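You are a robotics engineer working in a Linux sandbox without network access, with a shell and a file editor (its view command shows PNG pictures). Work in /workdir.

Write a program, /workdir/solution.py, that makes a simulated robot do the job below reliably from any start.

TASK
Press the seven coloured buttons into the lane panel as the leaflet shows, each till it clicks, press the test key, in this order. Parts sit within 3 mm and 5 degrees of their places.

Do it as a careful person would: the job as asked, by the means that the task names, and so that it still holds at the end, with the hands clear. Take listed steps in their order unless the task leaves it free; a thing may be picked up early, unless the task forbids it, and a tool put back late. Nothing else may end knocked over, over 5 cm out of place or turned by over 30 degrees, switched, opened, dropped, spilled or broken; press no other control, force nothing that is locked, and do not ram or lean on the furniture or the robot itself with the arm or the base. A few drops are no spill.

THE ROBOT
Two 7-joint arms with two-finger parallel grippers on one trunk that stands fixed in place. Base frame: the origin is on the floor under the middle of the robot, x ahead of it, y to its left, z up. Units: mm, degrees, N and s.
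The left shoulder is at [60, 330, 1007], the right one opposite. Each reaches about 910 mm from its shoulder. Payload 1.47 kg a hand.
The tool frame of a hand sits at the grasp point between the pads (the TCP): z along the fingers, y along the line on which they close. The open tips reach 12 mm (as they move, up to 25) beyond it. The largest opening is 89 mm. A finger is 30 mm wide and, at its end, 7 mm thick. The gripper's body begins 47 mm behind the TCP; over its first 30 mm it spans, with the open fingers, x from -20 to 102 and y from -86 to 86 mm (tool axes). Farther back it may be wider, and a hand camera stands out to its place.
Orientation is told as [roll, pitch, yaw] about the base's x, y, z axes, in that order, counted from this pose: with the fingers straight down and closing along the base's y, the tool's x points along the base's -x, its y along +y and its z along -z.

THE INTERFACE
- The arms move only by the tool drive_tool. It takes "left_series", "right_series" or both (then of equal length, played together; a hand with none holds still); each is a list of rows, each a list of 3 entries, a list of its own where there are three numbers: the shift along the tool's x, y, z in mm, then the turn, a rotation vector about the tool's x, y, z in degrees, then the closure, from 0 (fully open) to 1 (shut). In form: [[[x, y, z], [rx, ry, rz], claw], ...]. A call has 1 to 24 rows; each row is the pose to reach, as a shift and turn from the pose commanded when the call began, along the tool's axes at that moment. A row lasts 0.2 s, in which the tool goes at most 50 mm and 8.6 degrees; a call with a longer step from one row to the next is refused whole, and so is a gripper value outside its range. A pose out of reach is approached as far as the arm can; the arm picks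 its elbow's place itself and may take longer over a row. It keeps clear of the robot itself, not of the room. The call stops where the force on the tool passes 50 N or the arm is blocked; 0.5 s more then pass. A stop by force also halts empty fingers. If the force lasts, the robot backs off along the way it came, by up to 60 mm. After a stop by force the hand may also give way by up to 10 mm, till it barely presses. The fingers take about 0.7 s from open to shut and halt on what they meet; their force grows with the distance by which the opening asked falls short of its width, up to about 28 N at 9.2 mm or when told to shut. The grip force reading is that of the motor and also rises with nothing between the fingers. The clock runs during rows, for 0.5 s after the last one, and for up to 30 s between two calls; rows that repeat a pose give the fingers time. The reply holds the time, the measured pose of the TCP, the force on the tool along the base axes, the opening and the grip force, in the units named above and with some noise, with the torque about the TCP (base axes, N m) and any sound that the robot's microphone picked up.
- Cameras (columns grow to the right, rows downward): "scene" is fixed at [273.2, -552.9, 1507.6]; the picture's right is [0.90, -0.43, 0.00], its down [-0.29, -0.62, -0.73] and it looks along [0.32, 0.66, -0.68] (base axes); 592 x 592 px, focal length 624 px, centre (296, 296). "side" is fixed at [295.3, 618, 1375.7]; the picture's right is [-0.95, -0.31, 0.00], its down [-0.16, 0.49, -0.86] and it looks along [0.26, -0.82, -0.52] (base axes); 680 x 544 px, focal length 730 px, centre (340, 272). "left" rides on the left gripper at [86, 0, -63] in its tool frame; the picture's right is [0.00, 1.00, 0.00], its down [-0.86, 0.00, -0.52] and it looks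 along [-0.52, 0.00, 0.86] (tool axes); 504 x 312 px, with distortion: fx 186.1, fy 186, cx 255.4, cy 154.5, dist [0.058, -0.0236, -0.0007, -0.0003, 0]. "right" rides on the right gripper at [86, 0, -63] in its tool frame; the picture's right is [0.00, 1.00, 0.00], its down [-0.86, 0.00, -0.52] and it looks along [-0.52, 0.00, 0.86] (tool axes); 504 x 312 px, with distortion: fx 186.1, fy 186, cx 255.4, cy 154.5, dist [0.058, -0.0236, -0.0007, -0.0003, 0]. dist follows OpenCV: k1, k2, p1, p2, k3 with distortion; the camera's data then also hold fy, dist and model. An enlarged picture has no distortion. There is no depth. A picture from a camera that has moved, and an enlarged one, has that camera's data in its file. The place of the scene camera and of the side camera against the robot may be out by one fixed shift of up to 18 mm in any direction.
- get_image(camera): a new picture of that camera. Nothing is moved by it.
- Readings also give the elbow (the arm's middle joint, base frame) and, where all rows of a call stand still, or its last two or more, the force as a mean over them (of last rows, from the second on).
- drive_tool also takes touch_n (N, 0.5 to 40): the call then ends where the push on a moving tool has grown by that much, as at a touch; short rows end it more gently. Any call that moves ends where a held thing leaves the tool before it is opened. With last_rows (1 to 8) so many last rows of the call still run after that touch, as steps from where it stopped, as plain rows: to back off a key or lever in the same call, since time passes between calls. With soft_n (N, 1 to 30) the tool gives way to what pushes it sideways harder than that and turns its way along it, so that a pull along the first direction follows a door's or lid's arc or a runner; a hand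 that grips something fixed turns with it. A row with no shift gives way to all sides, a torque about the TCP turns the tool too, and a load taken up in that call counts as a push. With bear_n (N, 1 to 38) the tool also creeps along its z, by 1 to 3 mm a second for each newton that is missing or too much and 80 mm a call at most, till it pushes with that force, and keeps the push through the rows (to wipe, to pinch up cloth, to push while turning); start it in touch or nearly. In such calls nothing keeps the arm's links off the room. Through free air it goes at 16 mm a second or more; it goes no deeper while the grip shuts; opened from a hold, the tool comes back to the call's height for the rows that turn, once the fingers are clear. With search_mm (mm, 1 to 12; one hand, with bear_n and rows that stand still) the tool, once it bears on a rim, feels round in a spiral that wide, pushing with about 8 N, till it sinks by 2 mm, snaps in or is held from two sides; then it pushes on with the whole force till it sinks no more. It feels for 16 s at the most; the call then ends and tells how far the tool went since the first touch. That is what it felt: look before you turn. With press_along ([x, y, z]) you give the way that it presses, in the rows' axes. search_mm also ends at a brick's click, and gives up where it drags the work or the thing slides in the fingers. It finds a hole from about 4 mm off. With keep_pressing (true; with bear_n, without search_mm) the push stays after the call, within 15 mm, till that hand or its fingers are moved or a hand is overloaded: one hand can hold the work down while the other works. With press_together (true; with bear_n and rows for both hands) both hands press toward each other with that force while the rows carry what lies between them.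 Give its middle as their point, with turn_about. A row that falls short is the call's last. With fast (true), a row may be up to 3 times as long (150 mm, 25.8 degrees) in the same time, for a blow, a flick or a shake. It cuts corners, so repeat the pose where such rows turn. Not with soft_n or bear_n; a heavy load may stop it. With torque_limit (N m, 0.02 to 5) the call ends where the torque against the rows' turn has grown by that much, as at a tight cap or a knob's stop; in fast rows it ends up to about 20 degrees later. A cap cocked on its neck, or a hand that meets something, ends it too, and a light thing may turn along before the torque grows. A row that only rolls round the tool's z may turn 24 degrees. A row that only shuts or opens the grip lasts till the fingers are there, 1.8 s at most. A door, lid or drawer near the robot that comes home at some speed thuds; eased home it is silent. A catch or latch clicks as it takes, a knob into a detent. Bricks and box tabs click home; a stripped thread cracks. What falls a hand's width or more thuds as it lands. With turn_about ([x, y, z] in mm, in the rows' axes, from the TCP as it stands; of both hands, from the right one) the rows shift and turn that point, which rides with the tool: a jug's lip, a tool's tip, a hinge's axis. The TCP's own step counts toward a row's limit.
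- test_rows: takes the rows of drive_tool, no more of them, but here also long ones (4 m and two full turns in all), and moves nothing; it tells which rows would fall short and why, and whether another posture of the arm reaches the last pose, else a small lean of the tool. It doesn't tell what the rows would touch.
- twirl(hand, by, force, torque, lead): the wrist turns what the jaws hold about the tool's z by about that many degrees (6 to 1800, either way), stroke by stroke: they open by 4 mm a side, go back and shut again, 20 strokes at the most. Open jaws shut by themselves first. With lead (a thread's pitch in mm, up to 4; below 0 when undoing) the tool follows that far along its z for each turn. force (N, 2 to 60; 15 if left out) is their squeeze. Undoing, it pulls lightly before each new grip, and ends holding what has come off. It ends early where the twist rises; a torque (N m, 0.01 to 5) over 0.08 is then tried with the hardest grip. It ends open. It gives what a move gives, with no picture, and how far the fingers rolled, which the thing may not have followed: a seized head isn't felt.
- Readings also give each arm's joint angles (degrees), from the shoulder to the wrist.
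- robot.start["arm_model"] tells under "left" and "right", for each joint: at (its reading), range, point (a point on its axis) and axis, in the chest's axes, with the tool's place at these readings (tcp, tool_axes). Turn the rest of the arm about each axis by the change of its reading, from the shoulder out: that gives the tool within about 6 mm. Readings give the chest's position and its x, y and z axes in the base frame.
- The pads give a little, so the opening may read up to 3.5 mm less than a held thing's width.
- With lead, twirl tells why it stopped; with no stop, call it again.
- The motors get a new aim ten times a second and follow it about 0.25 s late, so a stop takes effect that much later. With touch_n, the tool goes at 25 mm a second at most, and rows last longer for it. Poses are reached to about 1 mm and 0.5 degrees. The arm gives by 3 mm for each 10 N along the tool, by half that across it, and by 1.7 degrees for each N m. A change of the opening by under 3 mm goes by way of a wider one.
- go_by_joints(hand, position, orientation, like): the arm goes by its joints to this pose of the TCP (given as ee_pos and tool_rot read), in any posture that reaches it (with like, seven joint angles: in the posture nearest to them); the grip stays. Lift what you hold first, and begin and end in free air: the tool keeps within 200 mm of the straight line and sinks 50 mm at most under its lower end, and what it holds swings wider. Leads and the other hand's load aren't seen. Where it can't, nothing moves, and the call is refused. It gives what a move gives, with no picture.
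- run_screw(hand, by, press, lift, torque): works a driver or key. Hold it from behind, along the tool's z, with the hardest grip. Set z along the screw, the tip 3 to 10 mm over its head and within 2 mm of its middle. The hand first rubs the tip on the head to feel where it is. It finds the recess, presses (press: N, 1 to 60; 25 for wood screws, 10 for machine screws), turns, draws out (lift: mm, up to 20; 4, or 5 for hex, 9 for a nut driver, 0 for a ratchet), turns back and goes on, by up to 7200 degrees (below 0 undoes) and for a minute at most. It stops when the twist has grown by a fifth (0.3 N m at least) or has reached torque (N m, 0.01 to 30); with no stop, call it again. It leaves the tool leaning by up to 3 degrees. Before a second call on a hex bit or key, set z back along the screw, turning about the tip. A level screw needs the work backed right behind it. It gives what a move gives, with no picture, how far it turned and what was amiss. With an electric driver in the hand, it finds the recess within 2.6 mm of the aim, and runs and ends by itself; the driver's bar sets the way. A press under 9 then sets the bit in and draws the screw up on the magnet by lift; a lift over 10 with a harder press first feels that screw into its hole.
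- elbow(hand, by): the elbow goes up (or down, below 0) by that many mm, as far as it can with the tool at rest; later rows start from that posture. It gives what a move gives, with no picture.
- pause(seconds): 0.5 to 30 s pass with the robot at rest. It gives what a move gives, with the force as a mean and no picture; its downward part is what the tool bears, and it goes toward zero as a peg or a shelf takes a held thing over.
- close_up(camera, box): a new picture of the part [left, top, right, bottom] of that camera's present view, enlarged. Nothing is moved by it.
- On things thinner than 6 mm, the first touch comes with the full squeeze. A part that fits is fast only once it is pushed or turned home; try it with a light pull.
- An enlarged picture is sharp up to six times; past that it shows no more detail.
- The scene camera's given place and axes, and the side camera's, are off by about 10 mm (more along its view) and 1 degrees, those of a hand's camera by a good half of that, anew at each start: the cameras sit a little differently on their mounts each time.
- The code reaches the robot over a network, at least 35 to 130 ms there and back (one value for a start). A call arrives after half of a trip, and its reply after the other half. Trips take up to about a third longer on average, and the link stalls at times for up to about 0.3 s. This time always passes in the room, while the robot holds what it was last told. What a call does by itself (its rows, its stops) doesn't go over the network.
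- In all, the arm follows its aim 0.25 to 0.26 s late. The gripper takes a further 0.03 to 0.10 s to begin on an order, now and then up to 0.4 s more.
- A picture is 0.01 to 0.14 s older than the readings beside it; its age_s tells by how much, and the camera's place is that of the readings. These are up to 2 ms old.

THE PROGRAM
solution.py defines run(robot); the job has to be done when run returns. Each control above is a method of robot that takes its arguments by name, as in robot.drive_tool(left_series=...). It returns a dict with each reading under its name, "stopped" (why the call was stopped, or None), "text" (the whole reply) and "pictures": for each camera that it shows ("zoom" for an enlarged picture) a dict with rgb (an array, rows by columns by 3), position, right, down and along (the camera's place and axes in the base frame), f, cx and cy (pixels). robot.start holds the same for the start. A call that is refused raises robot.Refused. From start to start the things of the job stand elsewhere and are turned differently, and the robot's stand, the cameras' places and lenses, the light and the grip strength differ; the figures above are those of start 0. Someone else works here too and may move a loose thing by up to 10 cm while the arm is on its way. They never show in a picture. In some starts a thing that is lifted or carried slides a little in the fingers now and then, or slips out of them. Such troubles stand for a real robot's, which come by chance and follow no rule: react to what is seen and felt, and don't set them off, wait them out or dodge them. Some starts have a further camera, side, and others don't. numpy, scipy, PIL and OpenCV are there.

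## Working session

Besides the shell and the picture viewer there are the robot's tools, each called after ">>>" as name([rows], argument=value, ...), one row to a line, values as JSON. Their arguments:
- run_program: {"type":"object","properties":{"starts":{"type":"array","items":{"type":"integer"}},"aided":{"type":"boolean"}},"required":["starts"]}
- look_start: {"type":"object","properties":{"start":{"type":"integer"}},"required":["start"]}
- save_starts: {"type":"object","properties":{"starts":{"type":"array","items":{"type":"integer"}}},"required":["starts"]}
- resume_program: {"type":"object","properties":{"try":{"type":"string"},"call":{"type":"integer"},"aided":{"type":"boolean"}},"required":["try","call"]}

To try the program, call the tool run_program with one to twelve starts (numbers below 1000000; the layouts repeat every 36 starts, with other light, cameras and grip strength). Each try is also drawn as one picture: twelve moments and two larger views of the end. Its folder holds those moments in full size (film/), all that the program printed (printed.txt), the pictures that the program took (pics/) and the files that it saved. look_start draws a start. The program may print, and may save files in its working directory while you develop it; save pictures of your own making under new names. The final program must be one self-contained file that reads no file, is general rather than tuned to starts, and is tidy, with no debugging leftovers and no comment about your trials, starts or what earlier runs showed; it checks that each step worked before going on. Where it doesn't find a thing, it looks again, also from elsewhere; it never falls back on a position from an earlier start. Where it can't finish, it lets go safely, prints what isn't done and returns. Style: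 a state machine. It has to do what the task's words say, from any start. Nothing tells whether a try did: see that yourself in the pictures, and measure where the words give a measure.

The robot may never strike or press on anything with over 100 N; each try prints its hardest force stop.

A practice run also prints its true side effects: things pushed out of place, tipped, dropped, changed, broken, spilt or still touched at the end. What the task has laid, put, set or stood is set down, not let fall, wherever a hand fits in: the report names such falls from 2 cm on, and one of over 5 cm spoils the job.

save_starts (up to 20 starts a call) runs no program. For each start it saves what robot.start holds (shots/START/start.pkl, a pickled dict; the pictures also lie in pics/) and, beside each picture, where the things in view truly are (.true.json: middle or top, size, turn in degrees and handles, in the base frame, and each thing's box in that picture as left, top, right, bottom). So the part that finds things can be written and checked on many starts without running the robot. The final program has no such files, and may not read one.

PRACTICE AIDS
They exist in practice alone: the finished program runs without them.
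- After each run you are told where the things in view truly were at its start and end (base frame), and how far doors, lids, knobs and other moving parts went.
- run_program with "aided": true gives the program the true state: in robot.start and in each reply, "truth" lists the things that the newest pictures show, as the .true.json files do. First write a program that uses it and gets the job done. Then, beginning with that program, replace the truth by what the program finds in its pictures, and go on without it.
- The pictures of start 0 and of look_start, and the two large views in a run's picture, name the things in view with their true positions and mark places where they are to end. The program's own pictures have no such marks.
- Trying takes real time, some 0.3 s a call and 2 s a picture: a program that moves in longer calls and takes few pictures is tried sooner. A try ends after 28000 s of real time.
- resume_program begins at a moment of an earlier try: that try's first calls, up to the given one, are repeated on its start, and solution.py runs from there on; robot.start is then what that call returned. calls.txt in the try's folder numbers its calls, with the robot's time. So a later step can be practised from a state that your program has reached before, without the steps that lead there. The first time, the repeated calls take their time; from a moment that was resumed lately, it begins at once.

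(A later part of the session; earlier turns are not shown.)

```bash
cd /workdir/mine; ls; cat build.sh; wc -l *.py; cat e_job.py
```

```text
a_head.py
b_vision.py
build.sh
c_things.py
d_motion.py
dv.py
e_job.py
ed.py
jl.py
lg.sh
lib.py
m.png
m2.png
mont.py
mounts.pkl
old
p1.txt
p2.txt
scene_0.png
scene_1.png
scene_2.png
scene_3.png
sm.py
sw.py
t47.py
t_bd.py
t_fp.py
t_held.py
t_ik.py
t_plan.py
t_rec.py
t_sp.py
t_sp2.py
v1.py
v2.py
z_dev.py
cd /workdir/mine
cat a_head.py b_vision.py c_things.py d_motion.py e_job.py > ../solution.py
[ "$1" = final ] || cat z_dev.py >> ../solution.py
python -m py_compile ../solution.py && wc -l ../solution.py
  141 a_head.py
  131 b_vision.py
  250 c_things.py
  347 d_motion.py
   20 dv.py
  459 e_job.py
    4 ed.py
    8 jl.py
   14 lib.py
   14 mont.py
   14 sm.py
   21 sw.py
    9 t47.py
    6 t_bd.py
   29 t_fp.py
   14 t_held.py
   14 t_ik.py
   37 t_plan.py
   30 t_rec.py
   29 t_sp.py
   45 t_sp2.py
   10 v1.py
   14 v2.py
   95 z_dev.py
 1755 total


# ---------------------------------------------------------------- the job

class Job:
    """The state machine: each state is a method that returns the next one, or raises a Setback."""

    def __init__(self, robot):
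        self.robot = robot
        self.hands = [Hand(robot, side) for side in ("left", "right")]
        self.hand = self.hands[0]
        self.world = self.board = None
        self.calibrated, self.seated, self.tested = False, 0, False
        self.tries = self.surveys = 0
        self.spots, self.looked_in_vain = [], []
        self.closeups = self.button = self.planner = self.plan = self.grip = None
        self.at_hole, self.failed_poses = False, []

    def run(self):
        state = self.find_panel
        while state:
            try:
                state = state()
            except (Setback, self.robot.Refused) as setback:
                print(f"{state.__name__}: {setback}")
                self.tries += 1
                state = self.recover if self.tries < PATIENCE else self.finish

    @property
    def colour(self):
        return COLOURS[self.seated]

    @property
    def hole(self):
        return self.hand.panel @ shift(*HOLES[self.seated])

    # ------------------------------------------------------------ moves

    def route(self, hand, goal, points=EMPTY_HAND):
        routes = (route for care in (1, .5) for route in itertools.islice(self.world.routes(hand, hand.pose, goal, points, care), 3))
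        return next((route for route in routes if hand.can_go(*route)), None)

    def travel(self, goal, points=EMPTY_HAND):
        """Move the working hand to a pose, round all that is in the way; tells whether there was a way."""
        route = self.route(self.hand, goal, points)
        if route:
            self.hand.go(*route)
        return bool(route)

    def reach(self, viewpoint):
        """Travel to a viewpoint; an arm that gets stuck on the way starts afresh from home."""
        try:
            return self.travel(viewpoint)
        except Setback as setback:
            print(setback)
            self.park(self.hand)
            return False

    def park(self, hand):
        """Take a hand out of the way: by rows as far as they lead, then by the joints."""
        if distance(hand.pose, hand.home) < 20 and not hand.twisted:
            return
        aloft = shift(0, 0, max(0, hand.home[2, 3] - hand.pose[2, 3])) @ hand.pose
        if hand.pose[2, 3] < hand.home[2, 3] + 30:
            with contextlib.suppress(Setback):
                hand.go(*self.route(hand, hand.home) or self.route(hand, aloft) or [aloft])
        if hand.pose[2, 3] < hand.home[2, 3] - 20:
            hand.lift_elbow()
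            with contextlib.suppress(Setback):
                hand.go(aloft)
        if self.world.room(hand, [shift(x, 0, -50) @ hand.pose for x in (0, 50)]) < 10:
            raise Setback(f"the {hand.side} hand cannot get away from the table")
        with contextlib.suppress(self.robot.Refused):
            hand.go_home()

    def untwist(self):
        if self.hand.twisted:
            self.park(self.hand)

    def use(self, hand):
        for other in self.hands:
            if other is not hand:
                self.park(other)
        self.hand = hand

    def by_preference(self):
        return sorted((hand for hand in self.hands if hand.panel is not None), key=lambda hand: hand is not self.hand)

    def view_from(self, target, directions, away, rolls, unobstructed=True):
        """Bring a camera to where it sees a target, along one of the directions: the earlier, the better."""
        directions = [direction for direction in directions if not unobstructed or self.world.sees(target - away * direction, target)]
        for hand in self.by_preference():
            options = [(hand.strain(pose := hand.viewpoint(target, direction, away, roll)) + rank / 4, pose)
                       for (rank, direction), roll in itertools.product(enumerate(directions), rolls)]
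            poses = [pose for cost, pose in sorted(options, key=lambda option: option[0]) if cost < 12 and self.world.room(hand, [pose]) > 15]
            for pose in poses[:3] + poses[3::max(1, len(poses) // 6)]:
                self.use(hand)
                if hand.can_go(pose) and self.reach(pose):
                    return True
        return False

    def withdraw(self):
        """Back away from whatever the hand is close to."""
        hand = self.hand
        if self.world.room(hand, [hand.pose]) < 30:
            ways = backed(hand.pose), shift(0, 0, HOVER) @ hand.pose
            hand.go(max(ways, key=lambda pose: min(self.world.room(hand, [pose]), hand.slack(pose), 5)), step=15)

    def release(self):
        self.hand.ease()
        self.hand.set_gap(WORK_GAP)
        self.hand.go(backed(self.hand.pose), step=12)

    def press(self, point, beyond, force):
        """Press on a point of the panel with the shut fingertips; what was heard, and how far short of it they stayed."""
        self.untwist()
        for hand in self.by_preference():
            for _, tool in self.world.holds(hand, FINGERTIPS, hand.panel @ shift(*point))[:4]:
                self.use(hand)
                if self.travel(backed(tool)):
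                    hand.set_gap(0)
                    hand.settle(backed(tool, 22))
                    hand.feel(backed(tool, -beyond), force, 1.5)
                    result = hand.heard, -within(tool, hand.pose[:3, 3])[2]
                    hand.go(backed(tool), step=15)
                    hand.set_gap(WORK_GAP)
                    return result
        raise Setback("the panel is out of reach")

    # ------------------------------------------------------------ getting to know the place

    def find_panel(self):
        facing = turn([0, -PANEL_LEAN, 0]) @ turn([0, 0, -90])
        for lean_x, lean_y in ((0, -25), (0, -10), (22, -25), (-22, -25), (0, -40)):
            views = []
            for hand in self.hands:
                pose = frame(attitude(lean_x, lean_y, hand.coordinates(hand.first)[5]), hand.first[:3, 3])
                if hand.can_go(pose):
                    hand.go(pose)
                views.append(hand.look())
            for yaw in (0, 15, -15, 30, -30):
                planes = [frame(turn([0, 0, yaw]) @ facing) @ shift(0, 0, -away) for away in range(180, 641, 12)]
                score, panel = max((find_panel(view, [shift(*view.eye) @ plane for plane in planes], (450, 350)) for view in views),
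                                   key=lambda found: found[0])
                if score > .75:
                    self.world = World(panel)
                    return self.calibrate
        raise Setback("the panel is not in sight")

    def panel_views(self, hand):
        """Views of the panel from directions as unlike as the arm allows, and where each shows it."""
        def unlikeness(option):
            return min((angle(option[0], done[0]) + abs(option[1] - done[1]) / 5 for done in taken), default=-option[0][2])

        options = [(sightline(pitch, azimuth), roll) for pitch, azimuth in ((20, 0), (58, 0), (35, 40), (35, -40), (55, 35), (55, -35), (40, 0))
                   for roll in (45, 90, 135, 180, 225)]
        taken, views, poses = [], [], []
        while options and len(views) < 4:
            options.sort(key=unlikeness)
            option = options.pop()
            panel = self.world.panel
            pose = hand.viewpoint(panel[:3, 3], option[0], 240, option[1])
            if hand.strain(pose) < 9 and self.world.room(hand, [pose]) > 25 and hand.can_go(pose) and self.reach(pose):
                view = hand.look(panel[:3, 3], 150)
                score, seen = find_panel(view, [panel @ shift(0, 0, height) for height in range(-48, 49, 8)], (220, 140))
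                if score > .62:
                    taken, views, poses = [*taken, option], [*views, view], [*poses, seen]
                    self.world = self.world if any(other.panel is not None for other in self.hands) or len(views) > 1 else World(seen)
        spread = max((angle(a[0], b[0]) for a, b in itertools.combinations(taken, 2)), default=0)
        return (views, poses) if len(views) >= 3 and spread > 25 else None

    def calibrate(self):
        for hand in sorted(self.hands, key=lambda hand: hand.slack(shift(0, 0, 150) @ frame(DOWN, self.world.panel[:3, 3])), reverse=True):
            if hand.panel is None:
                self.use(hand)
                self.park(hand)
                if seen := self.panel_views(hand):
                    hand.mount, hand.panel = calibrate(*seen)
                    self.world = World(hand.panel)
        if not self.by_preference():
            raise Setback("the panel cannot be measured")
        self.calibrated = True
        return self.measure_board

    def measure_board(self):
        world, views = self.world, []
        self.untwist()
        for y in (60, -30, -120, -210):
            if any(self.view_from(apply(world.site, [230, y, 110]), [sightline(62, 0)], 420, [roll], False) for roll in (15, 45, 90)):
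                views.append(self.hand.look().without_fingers())
        if len(views) < 2:
            raise Setback("the leaflet's board cannot be looked at")
        self.board = find_board(views, world.board)
        world.solids["board"] = self.board, BOARD, 3
        return self.survey

    def survey(self):
        """Look over the table for the holder and the buttons; each time from another side."""
        world, views = self.world, []
        slant = turn(((0, 0, 0), (0, -20, 0), (22, 0, 0), (-22, 0, 0))[self.surveys % 4])
        self.surveys += 1
        self.untwist()
        for x, y, pitch in STATIONS:
            directions = [slant @ sightline(pitch, 0), sightline(pitch + 15, 0)]
            if self.view_from(apply(world.site, [x, y, 0]), directions, 335, (160 if pitch else 90,), unobstructed=False):
                views.append(self.hand.look().without_fingers())
        if len(views) < 3:
            raise Setback("the table cannot be looked over")
        if (holder := find_holder(views, world.site)) is not None:
            world.solids["holder"] = holder, HOLDER, 0
        elif world.solids["holder"][1] != HOLDER:
            raise Setback("the holder is not in sight")
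        self.spots = spots(views, world.site @ shift(10, -140, 22), world.sees)
        return self.locate

    # ------------------------------------------------------------ one button

    def note(self, place, colour=None):
        """Replace the spots near a place by what is known to be there."""
        self.spots = [spot for spot in self.spots if np.linalg.norm((spot.place - place)[:2]) > 18] + [Spot(1, place, colour)] * bool(colour)
        self.world.loose = [spot.place for spot in self.spots if spot.strength > LIKELY]

    def promise(self, spot):
        """How much a spot is worth a look. A button on its head shows little but its ring, which looks white."""
        rivals = [other.strength for other in self.spots if other.colour == spot.colour]
        spare = spot.strength < max(rivals) or spot.colour in COLOURS[:self.seated]
        weight = 1 if spot.colour == self.colour else spare * (.8 if spot.colour == "white" else .5)
        return spot.strength * weight / (1 + sum(np.linalg.norm(spot.place - place) < 18 for place in self.looked_in_vain))

    def locate(self):
        """Look closely at the likeliest spots till the wanted button is seen, or one that stands on its head."""
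        world = self.world
        self.tries += 1
        for spot in sorted(filter(self.promise, self.spots), key=self.promise, reverse=True)[:4]:
            self.untwist()
            directions = [sightline(pitch, azimuth + 45 * self.surveys) for pitch in (35, 20) for azimuth in range(-90, 270, 45)]
            if self.view_from(spot.place, directions, 175, range(45, 316, 45)):
                closeup = Closeup(self.hand.look(spot.place, 45), spot.place)
                on_holder = (np.abs(within(world.solids["holder"][0], spot.place)) < np.add(HOLDER, 15)).all()
                button = recognise(closeup, spot, world.table, (0, 6, 2 * HOLDER[2]) if on_holder else (0,))
                self.note(spot.place)
                if button.support > SURE and (button.colour == self.colour or angle(button.pose[:3, 2], UP) > 140):
                    self.note(button.pose[:3, 3])
                    self.closeups, self.button = [closeup], button.pose
                    return self.choose
                if button.support > SURE:
                    self.note(apply(button.pose, 6 * UP), button.colour or spot.colour)
            self.looked_in_vain.append(spot.place)
        raise Setback(f"the {self.colour} button is not in sight")

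    def lifted(self, hand, take):
        return max(shift(0, 0, LIFT) @ take, backed(take), key=lambda pose: min(self.world.room(hand, [pose]), hand.slack(pose), 2))

    def before(self, plan):
        return shift(*HOVER * (UP if plan.follow else plan.hand.panel[:3, 2])) @ plan.put

    def workable(self, plan):
        hand, lifted = plan.hand, self.lifted(plan.hand, plan.take)
        self.use(hand)
        there = next(self.world.routes(hand, hand.pose, backed(plan.take)), None)
        on = there and next(self.world.routes(hand, lifted, self.before(plan), loaded_hand(plan.grip)), None)
        return on and hand.can_go(*there, plan.take, lifted, *on, plan.put)

    def doubt(self, *poses):
        """A cost for poses that are like those of plans which went wrong."""
        return 10 * sum(distance(pose, failed) < 15 and np.linalg.norm(turn_vector(pose[:3, :3].T @ failed[:3, :3])) < 40
                        for pose in poses for failed in self.failed_poses)

    def choose(self):
        """Choose the hand, the grip and where to put the button."""
        def cost(plan):
            return plan.cost + self.doubt(plan.take, plan.put) + 7 * (plan.hand is not looker)

        looker = self.hand
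        self.planner = Planner(self.world, self.by_preference(), HOLES[self.seated])
        for follow in range(3):
            plans = sorted(self.planner.carries(self.button, follow), key=cost)
            self.plan = next(filter(self.workable, plans[:6] + plans[6::max(1, len(plans) // 12)]), None)
            if self.plan and self.hand is not looker:
                self.note(apply(self.button, 6 * UP), self.colour)
                return self.locate
            if self.plan:
                return self.approach
        raise Setback(f"there is no way to take the {self.colour} button")

    def approach(self):
        """Hover before the button and see that it is still as it was."""
        hand, plan = self.hand, self.plan
        if not self.travel(backed(plan.take)):
            raise Setback(f"there is no way to the {self.colour} button")
        place = self.button[:3, 3]
        closeup = Closeup(hand.look(place, 35), place)
        button = best_sighting([self.closeups[0], closeup], [self.button], self.world.table)
        if button.support < SURE:
            raise Setback(f"the {self.colour} button is no longer where it was")
        changed = distance(button.pose, self.button) > 4 or angle(button.pose[:3, 2], self.button[:3, 2]) > 6
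        self.button = button.pose
        self.tries += changed
        return self.choose if changed else self.grasp

    def grasp(self):
        hand, plan = self.hand, self.plan
        take = aligned(plan.take @ plan.grip, self.button) @ np.linalg.inv(plan.grip)
        hand.settle(backed(take, 30))
        if hand.feel(take, 5, 3):
            raise Setback(f"the fingers met something at the {self.colour} button")
        hand.settle(take)
        self.grip = np.linalg.inv(hand.pose) @ aligned(hand.pose @ plan.grip, self.button)
        self.grip[1, 3] = 0
        hand.set_gap(0)
        if not hand.holding:
            raise Setback(f"the fingers missed the {self.colour} button")
        hand.go(self.lifted(hand, hand.pose), step=12)
        return self.carry

    def carry(self):
        """Bring the button before its place, and see how it sits in the fingers."""
        hand, plan = self.hand, self.plan
        self.at_hole = not plan.follow
        if not self.travel(self.before(plan), loaded_hand(self.grip)):
            raise Setback(f"there is no way on with the {self.colour} button")
        if not hand.holding:
            raise Setback(f"the {self.colour} button slipped out")
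        return self.set_down if plan.follow else self.insert

    def set_down(self):
        hand, plan = self.hand, self.plan
        button = in_fingers(hand.look(apply(hand.pose, self.grip[:3, 3]), 35), hand.pose @ self.grip)
        grip = np.linalg.inv(hand.pose) @ button.pose
        target = plan.put @ plan.grip
        put = min(aligned(plan.put @ grip, target) @ np.linalg.inv(grip), plan.put, key=lambda pose: self.world.room(hand, [pose]) < 1)
        hand.settle(shift(0, 0, 8) @ put)
        hand.feel(shift(0, 0, -7) @ put, 2.5, .8)
        if hand.pose[2, 3] > put[2, 3] + 3:
            hand.feel(shift(0, 0, -7) @ put, 6, .8)
        if hand.pose[2, 3] > put[2, 3] + 12 or not hand.stopped:
            raise Setback(f"the {self.colour} button did not meet the table")
        self.note(apply(hand.pose @ grip, 6 * UP), self.colour)
        self.release()
        self.plan = None
        return self.locate

    def insert(self):
        """Feel the stem into the hole, then push till it clicks."""
        hand = self.hand
        view = hand.look((apply(hand.pose, self.grip[:3, 3]) + self.hole[:3, 3]) / 2, 48)
        self.grip = np.linalg.inv(hand.pose) @ in_fingers(view, hand.pose @ self.grip).pose
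        hole = fit([view], circles([np.zeros(3)], RING), self.hole, np.array([2, 2, 0, 0, 0, 0]), (3, 1.5, .7))
        seat = aligned(hand.pose @ self.grip, hole)
        if self.world.room(hand, [seat @ shift(0, 0, 8) @ np.linalg.inv(self.grip)]) < 0:
            raise Setback(f"the {self.colour} button has slid too far in the fingers")

        def tool(offset, height):
            return seat @ shift(*offset[:2], height) @ np.linalg.inv(self.grip)

        def height():
            return within(hole, apply(hand.pose, self.grip[:3, 3]))[2]

        for offset in (np.zeros(3), *circle(2, 6)[0][[0, 3, 5, 2, 1, 4]]):
            hand.settle(tool(offset, 23))
            hand.feel(tool(offset, 10), 5, 1)
            if not hand.holding:
                raise Setback(f"the {self.colour} button slipped out")
            if height() < 13:
                hand.feel(tool(offset, -6), 16, 1.5)
                clicked = "snap" in hand.heard and height() < 3
                self.release()
                return self.advance if clicked else self.check_hole
            hand.go(shift(*6 * hole[:3, 2]) @ hand.pose)
        raise Setback(f"the {self.colour} button does not go into its hole")

    def check_hole(self):
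        """After a push without a click, or a loss on the way: if the button is in its hole, press it home."""
        self.at_hole = False
        directions = [sightline(pitch, azimuth) for pitch, azimuth in ((25, 0), (35, 30), (35, -30), (40, 0))]
        if not self.view_from(self.hole[:3, 3], directions, 175, range(45, 316, 45), unobstructed=False):
            raise Setback("the hole cannot be looked at")
        closeup = Closeup(self.hand.look(self.hole[:3, 3], 40), self.hole[:3, 3])
        sightings = [sight([closeup], self.hole @ shift(0, 0, height), (.7, .7, 2, 3, 3, 0), head_outline) for height in range(0, 17, 4)]
        if max(sighting.support for sighting in sightings) < SURE:
            return self.survey
        heard, short = self.press(HOLES[self.seated] + 18.5 * UP, 6, 16)
        if "snap" not in heard and short > 1.5:
            self.at_hole = True
            raise Setback(f"the {self.colour} button does not go home")
        return self.advance

    def advance(self):
        self.world.solids[self.colour] = self.hole @ shift(0, 0, 5), (0, 0, 2), 12
        self.seated += 1
        self.tries, self.at_hole, self.plan, self.failed_poses = 0, False, None, []
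        return self.locate if self.seated < len(COLOURS) else self.test

    def test(self):
        self.tested = "click" in self.press(KEY, 9, 7)[0]
        if not self.tested:
            raise Setback("the test key did not click")
        return self.finish

    # ------------------------------------------------------------ when things go wrong, and the end

    def put_aside(self):
        """Set the held button on a free place of the table, upright if that can be done."""
        hand = self.hand
        self.at_hole = False
        for follow in (1, 2):
            puts = self.planner.puts(hand, self.grip, follow)
            for cost, put in [(cost, put) for cost, put in puts if not self.doubt(put)][:4]:
                self.plan = Plan(cost, hand, self.grip, hand.pose, put, follow)
                if self.travel(self.before(self.plan), loaded_hand(self.grip)):
                    return self.set_down
        for place in self.planner.places:
            axes = attitude(0, 0, hand.coordinates(hand.pose)[5])
            way = axes @ self.grip[:3, 2]
            origin = resting(angle(way, UP), heading(way), place, self.world.table)[:3, 3] - axes @ self.grip[:3, 3]
            self.plan = Plan(0, hand, self.grip, hand.pose, frame(axes, origin), 2)
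            if not self.doubt(self.plan.put) and self.travel(self.before(self.plan), loaded_hand(self.grip)):
                return self.set_down
        raise Setback(f"there is no place for the {self.colour} button")

    def recover(self):
        hand = self.hand
        if self.plan:
            self.failed_poses += [self.plan.take, self.plan.put]
        self.plan = None
        hand.wait(1)
        if self.world is None:
            return self.find_panel
        if not hand.holding:
            hand.set_gap(WORK_GAP)
        self.withdraw()
        self.untwist()
        if not self.calibrated:
            for hand in self.hands:
                self.park(hand)
            return self.find_panel
        if hand.holding:
            return self.put_aside
        if self.seated == len(COLOURS):
            return self.test
        if self.board is None:
            return self.measure_board
        return self.check_hole if self.at_hole else self.survey

    def finish(self):
        """Let go, take the hands away and tell what is left."""
        for _ in range(4):
            with contextlib.suppress(Setback, self.robot.Refused):
                if self.hand.holding and self.recover() == self.put_aside:
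                    self.put_aside()()
        for hand in self.hands if self.world else ():
            with contextlib.suppress(Setback, self.robot.Refused):
                self.park(hand)
        left = [f"the {colour} button" for colour in COLOURS[self.seated:]] + ["the test key"] * (not self.tested)
        print("Not done: " + ", ".join(left) if left else "All seven buttons clicked home and the test key is pressed.")


def run(robot):
    Job(robot).run()
```

```bash
cd /workdir/mine; cat a_head.py d_motion.py
```

```text
"""Press the seven coloured buttons into the lane panel, then press its test key.

Frames (mm, degrees): the panel's has its origin amid the holes, x to the right, y up the face and z out of it;
a button's has its origin under the chrome ring and z towards the cap; the site's lies on the table below the
panel's origin, with x away from the robot.
"""
import contextlib
import functools
import itertools
import math
from typing import NamedTuple

import cv2
import numpy as np
from scipy.ndimage import gaussian_filter1d
from scipy.optimize import least_squares, minimize
from scipy.spatial.transform import Rotation

# The leaflet's colours for holes A to G, each with its red, green and blue relative to the table's.
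TINTS = {"red": (.97, .46, .55), "white": (1.25, 1.25, 1.25), "green": (.43, .72, .6), "yellow": (1.18, 1.03, .56),
         "blue": (.41, .61, .95), "black": (.39, .46, .55), "orange": (1.16, .71, .56)}
COLOURS = list(TINTS)
SHADE = np.array([.64, .58, .5])

HOLES = np.array([(x, y, 0.0) for y in (30, -30) for x in (-90, -30, 30, 90)][:7])
RING = 14.3
KEY = np.array([90.0, -30.0, 9.0])
PANEL_LEAN, PANEL_HEIGHT = 55, 93.3
BOARD_LEAN, BOARD = 63, (148, 210, 3)
HOLDER = (100, 52, 12)
POCKETS = np.array([(x, y, 0.0) for x in (-75, -25, 25, 75) for y in (-26, 26)])
PROFILE = np.array([(0, -18), (6.5, -18), (8, -16), (8, -.01), (12, 0), (12, 3), (11.6, 3.01), (11.6, 14.5),
                    (8.5, 16.3), (4.4, 17.5), (0, 18)])

TIP = 25.0
FULL_GAP, WORK_GAP = 89.0, 34.0
HOVER, LIFT = 40, 35
GIVE = .25
SURE, LIKELY = .55, .2
PATIENCE = 24
STATIONS = ((-110, 100, 0), (-90, -30, 0), (130, -130, 35), (-20, -160, 0), (130, -270, 35), (-20, -290, 0), (-20, -400, 0))
POSTURE = [0, 15, 0, 85, 0, 85, -85]
UPPER_ARM, FOREARM, WRIST, HAND = 298, 351, 76, 247
UP = np.array([0.0, 0.0, 1.0])
DOWN = np.diag([-1.0, 1.0, -1.0])


class Setback(Exception):
    """A step did not go as it should."""


# ---------------------------------------------------------------- geometry

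def unit(vector):
    return np.asarray(vector, float) / np.linalg.norm(vector)


def turn(vector):
    return Rotation.from_rotvec(vector, degrees=True).as_matrix()


def turn_vector(matrix):
    return Rotation.from_matrix(matrix).as_rotvec(degrees=True)


def frame(axes=np.eye(3), origin=(0, 0, 0)):
    pose = np.eye(4)
    pose[:3, :3], pose[:3, 3] = axes, origin
    return pose


def shift(*offset):
    return frame(origin=offset)


def spin(*vector):
    return frame(turn(vector))


def nudge(change):
    return frame(turn(change[3:]), change[:3])


def apply(pose, points):
    return np.asarray(points) @ pose[:3, :3].T + pose[:3, 3]


def within(pose, points):
    """Points told in the frame of a pose."""
    return (np.asarray(points) - pose[:3, 3]) @ pose[:3, :3]


def distance(a, b):
    return np.linalg.norm(a[:3, 3] - b[:3, 3])


def angle(a, b):
    return math.degrees(math.acos(np.clip(unit(a) @ unit(b), -1, 1)))


def heading(vector):
    return math.degrees(math.atan2(vector[1], vector[0]))


def swing(a, b):
    """The rotation vector of the shortest turn from direction a to direction b."""
    normal = np.cross(a, b)
    return angle(a, b) * (unit(normal) if np.linalg.norm(normal) > 1e-9 else np.array([1.0, 0, 0]))


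def aligned(pose, other):
    """A pose taken by the shortest turn onto another's origin and z axis."""
    return frame(turn(swing(pose[:3, 2], other[:3, 2])) @ pose[:3, :3], other[:3, 3])


def attitude(lean_x, lean_y, roll):
    """Tool axes: fingers down, rolled about themselves, then leant about the base's x and y."""
    return turn([lean_x, lean_y, 0]) @ DOWN @ turn([0, 0, roll])


def sightline(pitch, azimuth):
    """A direction so far from straight down, towards an azimuth."""
    return turn([0, 0, azimuth]) @ turn([0, -pitch, 0]) @ -UP


def backed(tool, way=HOVER):
    return tool @ shift(0, 0, -way)


def circle(radius, count=32):
    """Points on a circle round z, and the tangents there."""
    angles = (np.arange(count) + .5) * 2 * math.pi / count
    ring = np.c_[np.cos(angles), np.sin(angles), np.zeros(count)]
    return ring * radius, np.c_[-ring[:, 1], ring[:, 0], ring[:, 2]]


def resting(tilt, azimuth, place, ground):
    """A button's pose when it rests on the ground with the middle of its cap over a place."""
    axes = turn([0, 0, azimuth]) @ turn([0, tilt, 0])
    height = (PROFILE @ [abs(axes[2, 0]), -axes[2, 2]]).max()
    return frame(axes, [*(place[:2] - 9 * axes[:2, 2]), ground + height])


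# ---------------------------------------------------------------- arms

class Hand:
    """One arm with its gripper and camera."""

    def __init__(self, robot, side):
        self.robot, self.side = robot, side
        self.way = 1 if side == "right" else -1
        self.shoulder = np.add(robot.start["chest position"], robot.start["arm_model"][side]["point"][0])
        self.home = frame(attitude(0, 0, self.way * 120), [570, -self.way * 540, 1060])
        self.asked_gap = WORK_GAP
        self.mount, self.panel = np.eye(4), None
        self.read(robot.start)
        self.first = self.pose
        self.wide = View(robot.start["pictures"][side])
        self.eye = np.linalg.inv(self.pose) @ self.wide.camera

    def read(self, reply):
        axes = Rotation.from_euler("xyz", reply[self.side + "_tool_rot"], degrees=True).as_matrix()
        self.pose = frame(axes @ DOWN, reply[self.side + "_ee_pos"])
        self.gap, self.force = reply[self.side + "_finger_gap"], np.array(reply[self.side + "_force"])
        self.joints = reply[self.side + "_joint angles"]
        self.stopped = reply["stopped"]
        self.heard = str(reply.get("heard", ""))

    @property
    def holding(self):
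        return self.asked_gap == 0 and 11 < self.gap < 28

    @property
    def twisted(self):
        """Whether shoulder or wrist has turned over, which leaves the arm near the ends of its joints."""
        return abs(self.joints[2]) > 75 or abs(self.joints[4]) > 115 or self.joints[5] < 0

    def look(self, target=None, half=0):
        """A picture of all that the camera sees, or an enlarged one of `half` mm round a target."""
        size = np.array(self.wide.image.shape[1::-1])
        box = np.r_[0, 0, size]
        if target is not None:
            self.wide.camera = self.pose @ self.eye @ self.mount
            reach = np.minimum(half * self.wide.scale(target) / size[1], .5) * size
            middle = np.clip(self.wide.project(target), reach, size - reach)
            box = np.r_[middle - reach, middle + reach]
        reply = self.robot.close_up(camera=self.side, box=[round(edge) for edge in box])
        return View(reply["pictures"]["zoom"], self.mount)

    def viewpoint(self, target, direction, away, roll):
        """The tool pose from which the camera sees a target along a direction, clear of the fingers."""
        axes = attitude(*swing(-UP, direction)[:2], self.way * roll) @ turn([0, 12, 0])
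        return frame(axes, target - away * unit(direction) - axes @ (self.eye @ self.mount)[:3, 3])

    def flange(self, pose):
        return pose[:3, 3] - HAND * pose[:3, 2] - self.shoulder

    def easiest_roll(self, pose):
        return self.way * 180 - heading(self.flange(pose))

    def coordinates(self, pose):
        """Position, lean and roll of a pose, the roll counted as the last joint's range has it."""
        lean = swing(-UP, pose[:3, 2])
        roll = heading((turn(lean) @ DOWN).T @ pose[:3, 0])
        middle = self.easiest_roll(pose) + (self.way * self.joints[6] / 2 if pose is self.pose else 0)
        return np.r_[pose[:3, 3], lean[:2], middle + (roll - middle + 180) % 360 - 180]

    def slack(self, pose):
        """How far the arm is from being stretched at a pose; below 0 it is out of reach."""
        flange = self.flange(pose)
        along = flange @ pose[:3, 2]
        return 635 - math.hypot(along, math.sqrt(flange @ flange - along ** 2) - WRIST)

    def posture(self, pose):
        """With the elbow up: its place and the wrist's (from the shoulder), and the axis of the forearm's joint."""
        flange, axis = self.flange(pose), pose[:3, 2]
        forearm = unit(flange * [1, 1, 0]) + UP
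        for _ in range(3):
            wrist = flange - WRIST * unit(forearm - forearm @ axis * axis)
            span = np.linalg.norm(wrist)
            along, above = wrist / span, unit(UP * span ** 2 - wrist * wrist[2])
            bend = math.acos(min(1, (span ** 2 + FOREARM ** 2 - UPPER_ARM ** 2) / (2 * span * FOREARM)))
            forearm = math.cos(bend + .22) * along - math.sin(bend + .22) * above
        return wrist + FOREARM * (math.sin(bend) * above - math.cos(bend) * along), wrist, forearm

    def strain(self, pose):
        """How awkward a pose is for the arm; infinite where it cannot be taken."""
        if pose[2, 2] > -.3 or (slack := self.slack(pose)) < 0:
            return np.inf
        elbow, wrist, forearm = self.posture(pose)
        twist = abs(self.coordinates(pose)[5] - self.easiest_roll(pose))
        stretched, folded = (40 - slack) / 10, (300 - np.linalg.norm(wrist)) / 10
        leaning_back = (70 - elbow @ unit(wrist * [1, 1, 0])) / 40
        straight_wrist = (35 - angle(forearm, pose[:3, 2])) / 5
        turned_wrist = (angle(np.cross(forearm, pose[:3, 2]), np.cross(UP, wrist)) - 80) / 10
        near_trunk = (250 - np.linalg.norm((self.shoulder + wrist)[:2] * [1, .6])) / 10
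        troubles = stretched, folded, leaning_back, straight_wrist, turned_wrist, near_trunk
        return np.inf if twist > 165 else (twist / 60) ** 2 + sum(max(0, trouble) for trouble in troubles)

    def forearm(self, pose):
        """Balls (centre and radius) that cover the wrist and the lower forearm."""
        elbow, wrist, _ = self.posture(pose)
        return np.c_[self.shoulder + wrist + np.outer((0, 100, 200), unit(elbow - wrist)), (85, 70, 65)]

    def between(self, start, goal, step, turn_step=8):
        """Poses along the way from start to goal."""
        a, b = self.coordinates(start), self.coordinates(goal)
        turning = np.linalg.norm((b - a)[3:5]) + abs(b[5] - a[5])
        count = max(1, math.ceil(distance(start, goal) / step), math.ceil(turning / turn_step))
        return [frame(attitude(*c[3:]), c[:3]) for c in np.linspace(a, b, count + 1)[1:]]

    def rows(self, poses):
        steps = [np.linalg.inv(self.pose) @ pose for pose in poses]
        closure = 1 - self.asked_gap / FULL_GAP
        return {self.side + "_series": [[s[:3, 3].tolist(), turn_vector(s[:3, :3]).tolist(), closure] for s in steps]}

    def can_go(self, *poses):
        way = [pose for leg in itertools.pairwise([self.pose, *poses]) for pose in self.between(*leg, 1000, 70)]
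        try:
            return "fall short" not in self.robot.test_rows(**self.rows(way))["text"]
        except self.robot.Refused:
            return False

    def go_home(self):
        """From a place high up, go home by the joints, which also undoes any twist that the arm has gathered."""
        orientation = Rotation.from_matrix(self.home[:3, :3] @ DOWN).as_euler("xyz", degrees=True)
        self.read(self.robot.go_by_joints(hand=self.side, position=self.home[:3, 3].tolist(), orientation=orientation.tolist(), like=POSTURE))

    def lift_elbow(self):
        self.read(self.robot.elbow(hand=self.side, by=300))

    def drive(self, poses, **options):
        """Run rows through closely spaced poses; tells whether they ran to their end."""
        heard = ""
        for first in range(0, len(poses), 22):
            part = poses[first:first + 22]
            self.read(self.robot.drive_tool(**self.rows(part + part[-1:] * 2), **options))
            heard = self.heard = heard + self.heard
            if self.stopped:
                break
        return not self.stopped

    def go(self, *poses, step=36):
        """Move through free air by way of the poses."""
        way = [pose for a, b in itertools.pairwise([self.pose, *poses]) for pose in self.between(a, b, step) + [b]]
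        if not self.drive(way[:-1]) or distance(self.pose, poses[-1]) > 12:
            raise Setback(f"the {self.side} hand did not get through ({self.stopped})")

    def settle(self, pose):
        """Move a short way, and correct what is left of the error."""
        for _ in range(3):
            self.go(pose, step=15)
            if distance(self.pose, pose) < .4:
                break

    def feel(self, pose, force, step):
        """Move slowly towards a pose; tells whether something was touched."""
        return not self.drive(self.between(self.pose, pose, step), touch_n=force)

    def ease(self):
        """Give way to what the tool is pushing on."""
        self.drive([shift(*GIVE * self.force) @ self.pose])

    def set_gap(self, gap):
        self.asked_gap = gap
        self.drive([self.pose] * 2)

    def wait(self, seconds):
        self.read(self.robot.pause(seconds=seconds))


def hand_points(gap):
    """Points on the hand's surface (tool frame), each with the distance that it should keep."""
    half = gap / 2
    parts = [((-37, 37), (-50, 50), (-160, -85), 19, 6), ((-26, 26), (-51, 51), (-85, -45), 15, 5),
             ((-56, -30), (-18, 18), (-120, -76), 15, 5), ((72, 110), (-18, 18), (-102, -58), 15, 5),
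             ((35, 72), (-6, 6), (-125, -88), 15, 6), ((-42, 42), (-42, 42), (-280, -160), 30, 8)]
    for side in (1, -1):
        parts += [((-15, 15), (side * half, side * (half + 7)), (-17, TIP), 7.5, 0),
                  ((-8, 8), (side * (half + 7), side * (half + 13)), (-25, 17), 9, 0),
                  ((-14, 14), (side * half, side * (half + 20)), (-45, -17), 10, 1),
                  ((-7, 7), (side * (half + 20), side * (half + 50)), (-70, -32), 15, 2)]
    clouds = []
    for *spans, spacing, margin in parts:
        ticks = [np.linspace(a, b, math.ceil(abs(b - a) / spacing) + 1) for a, b in spans]
        grid = np.array(list(itertools.product(*ticks)))
        skin = grid[((grid == grid.min(0)) | (grid == grid.max(0))).any(1)]
        clouds.append(np.c_[skin, np.full(len(skin), margin)])
    return np.vstack(clouds)


EMPTY_HAND = hand_points(WORK_GAP)


def loaded_hand(grip):
    """The same for a hand that carries a button."""
    return np.vstack([EMPTY_HAND, np.c_[apply(grip, np.outer((-10, 0, 9), UP)), (13, 15, 17)]])


# ---------------------------------------------------------------- planning

class World:
    """The table and what stands on it, as rounded boxes (pose, half sizes, rounding); generous ones for what is not yet seen."""

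    def __init__(self, panel):
        self.panel = panel
        self.table = panel[2, 3] - PANEL_HEIGHT
        self.site = frame(turn([0, 0, heading(-panel[:3, 2])]), [*panel[:2, 3], self.table])
        self.solids = {"face": (panel @ shift(0, 7, -6), (134, 82, 6), 0),
                       "case": (panel @ shift(0, 7, -22), (130, 78, 12), 0),
                       "stand": (self.site @ shift(38, 0, 40), (40, 118, 40), 0),
                       "foot": (self.site @ shift(20, 0, 2), (62, 125, 2), 0),
                       "lugs": (self.site @ shift(35, 0, 3), (12, 148, 3), 0),
                       "key": (panel @ shift(*KEY) @ shift(0, 0, -5), (12, 12, 5), 0),
                       "left": (self.site @ shift(0, 540, 60), (300, 300, 60), 0),
                       "right": (self.site @ shift(0, -800, 60), (300, 300, 60), 0),
                       "board": (self.board(90, 0), (BOARD[0], 500, BOARD[2]), 0),
                       "holder": (self.site @ shift(0, -130, 30), (300, 370, 30), 0)}
        self.loose = []

    def board(self, away, yaw):
        """The middle of a leaflet board whose foot stands so far behind the panel."""
        return self.site @ shift(away, -80, 0) @ spin(0, 0, yaw) @ spin(0, -BOARD_LEAN, 0) @ shift(BOARD[0], 0, 0)

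    def clearance(self, balls, loose=True):
        """The least distance between the balls (centre and radius) and the things on the table."""
        least = np.inf
        buttons = [(shift(*place[:2], self.table + 20), (0, 0, 6), 14) for place in self.loose if loose]
        for pose, half, rounding in [*self.solids.values(), *buttons]:
            out = np.abs(within(pose, balls[:, :3])) - half
            outside = np.maximum(out, 0)
            depth = np.minimum(functools.reduce(np.maximum, out.T), 0)
            least = min(least, (np.sqrt(np.einsum("ij,ij->i", outside, outside)) + depth - balls[:, 3]).min() - rounding)
        return least

    def sees(self, eye, place):
        """Whether the view from an eye to a place passes the fixed things."""
        ray = place + np.outer(np.arange(25, 300, 4), unit(eye - place))
        return self.clearance(np.c_[ray, np.full(len(ray), 3)], loose=False) > 0

    def room(self, hand, poses, points=EMPTY_HAND):
        """What the arm has to spare at the worst of the poses. The table's height is sure, so it counts more."""
        balls = np.vstack([np.c_[apply(pose, points[:, :3]), points[:, 3]] for pose in poses] + list(map(hand.forearm, poses)))
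        height = balls[:, 2] - balls[:, 3] - self.table
        return min(4 * height.min(), self.clearance(balls[height < 290], True)) if 0 < height.min() < 290 else height.min()

    def holds(self, hand, grip, button):
        """Tool poses, with their costs, in which a hand can come to and leave a button that is at a pose."""
        button = frame(turn([0, 0, heading(button[:3, 2])]) @ turn([0, angle(button[:3, 2], UP), 0]), button[:3, 3])
        found = []
        for tool in button @ SPINS @ np.linalg.inv(grip):
            if (strain := hand.strain(tool)) < np.inf and hand.slack(backed(tool)) > 0:
                room = self.room(hand, [tool])
                if room > 1.5 and (room := min(room, self.room(hand, [backed(tool, HOVER / 2), backed(tool)]))) > 1.5:
                    found.append((strain - min(room, 12), tool))
        return sorted(found, key=lambda entry: entry[0])

    def routes(self, hand, start, goal, points=EMPTY_HAND, care=1):
        """Lists of poses that lead clear of everything from start to goal, the low and short ones first."""
        def raised(pose, height):
            return shift(0, 0, max(0, self.table + height - pose[2, 3])) @ pose

        def in_front(pose, height):
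            x, y, z = within(self.site, pose[:3, 3])
            return frame(pose[:3, :3], apply(self.site, [min(x, -140), y, max(z, height)]))

        def needed(pose, end, room):
            way = pose[:3, 3] - end[:3, 3]
            return min(12 * care, max(room * care, 1) + care * np.linalg.norm(way * [.08, .08, .015]), room + np.linalg.norm(way) / 3)

        def clear(pose):
            return hand.slack(pose) > -5 / care and self.room(hand, [pose], points) >= min(needed(pose, *end) for end in ends)

        ends = (start, self.room(hand, [start], points) - 1), (goal, max(self.room(hand, [goal], points) - 1, 1))
        options = [[]]
        for height in (100, 170, 240, 310):
            a, b, before_a, before_b = raised(start, height), raised(goal, height), in_front(start, height), in_front(goal, height)
            options += [[a], [b], [before_a], [before_b], [a, b], [a, before_b], [before_a, b], [before_a, before_b],
                        [a, before_a, before_b], [before_a, before_b, b]]
        for vias in options:
            way = [pose for leg in itertools.pairwise([start, *vias, goal]) for pose in hand.between(*leg, 14, 6)]
            if all(map(clear, way[::4] + way[2::4] + way[1::2])):
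                yield [*vias, goal]


def grip(lean, across, depth, height=9):
    """A button's pose in the tool frame: its cap leant towards the camera, a point of its axis between the pads."""
    return shift(across, 0, depth) @ spin(0, 180 - lean, 0) @ shift(0, 0, -height)


# Grips with their costs. Those that seat a button keep the pads above its ring; the last ones hold the stem.
SEATING_GRIPS = [(0, grip(0, 0, 19.5))] + [(cost, grip(side * lean, -side * across, 21))
                                           for cost, lean, across in ((5, 12, 7), (9, 24, 9)) for side in (1, -1)]
TURNING_GRIPS = ([(abs(lean) / 12 + abs(across) / 3, grip(side * lean, across, 19))
                  for lean in (0, 12, 24, 36, 48, 60, 66, 78, 90, 102, 114, 126) for side in (1, -1)[:1 + bool(lean)] for across in (0, 7, -7)]
                 + [(10 + lean / 12, grip(side * (180 - lean), side * min(8, lean / 2), 20, -10))
                    for lean in (0, 12, 24, 36) for side in (1, -1)[:1 + bool(lean)]])
FINGERTIPS = grip(0, 0, TIP, 0)
SPINS = np.array([spin(0, 0, degrees) for degrees in range(0, 360, 15)])


class Plan(NamedTuple):
    """One carry: the tool's poses when it takes and puts the button, and how many carries are to follow."""
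    cost: float
    hand: Hand
    grip: np.ndarray
    take: np.ndarray
    put: np.ndarray
    follow: int


class Planner:
    """Finds carries that bring a button into its hole, if need be by way of laying it down and standing it up."""

    def __init__(self, world, hands, hole):
        self.world, self.hands, self.hole = world, hands, hole
        self.leads_on, self.known_puts = functools.cache(self.leads_on), {}
        grid = [apply(world.site, [x, y, 0]) for x in (-120, -155, -190) for y in range(-150, 151, 50)]
        free = [(world.clearance(np.r_[place + 20 * UP, 0][None]), place) for place in grid]
        free.sort(key=lambda entry: np.linalg.norm(within(world.site, entry[1]) + [140, 0, 0]) / 6 - min(entry[0], 70))
        self.places = [place for room, place in free if room > 35]

    def leads_on(self, place, azimuth, follow):
        button = resting(90 * (follow - 1), azimuth, self.places[place], self.world.table)
        return any(True for _ in self.carries(button, follow - 1))

    def puts(self, hand, grip, follow):
        """Tool poses, with their costs, that put a button in its hole, stand it up or lay it down."""
        if not follow:
            return self.world.holds(hand, grip, hand.panel @ shift(*self.hole))
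        stances = [(0, 0)] if follow == 1 else itertools.product((90, 105, 120), range(0, 360, 45))
        found = []
        for (tilt, azimuth), place in itertools.product(stances, range(len(self.places))[:12 // follow ** 2]):
            holds = self.world.holds(hand, grip, resting(tilt, azimuth, self.places[place], self.world.table))
            if holds and self.leads_on(place, azimuth, follow):
                found += [(cost + place / 2 + tilt / 10, tool) for cost, tool in holds[:4]]
                if len(found) >= 6:
                    break
        return sorted(found, key=lambda entry: entry[0])

    def carries(self, button, follow):
        for hand, (cost, grip) in itertools.product(self.hands, TURNING_GRIPS if follow else SEATING_GRIPS):
            for take_cost, take in self.world.holds(hand, grip, button)[:6]:
                if (key := (hand, id(grip), follow)) not in self.known_puts:
                    self.known_puts[key] = self.puts(hand, grip, follow)
                for put_cost, put in self.known_puts[key][:6]:
                    rolling = abs(hand.coordinates(take)[5] - hand.coordinates(put)[5])
                    yield Plan(cost + take_cost + put_cost + rolling / 60, hand, grip, take, put, follow)
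```

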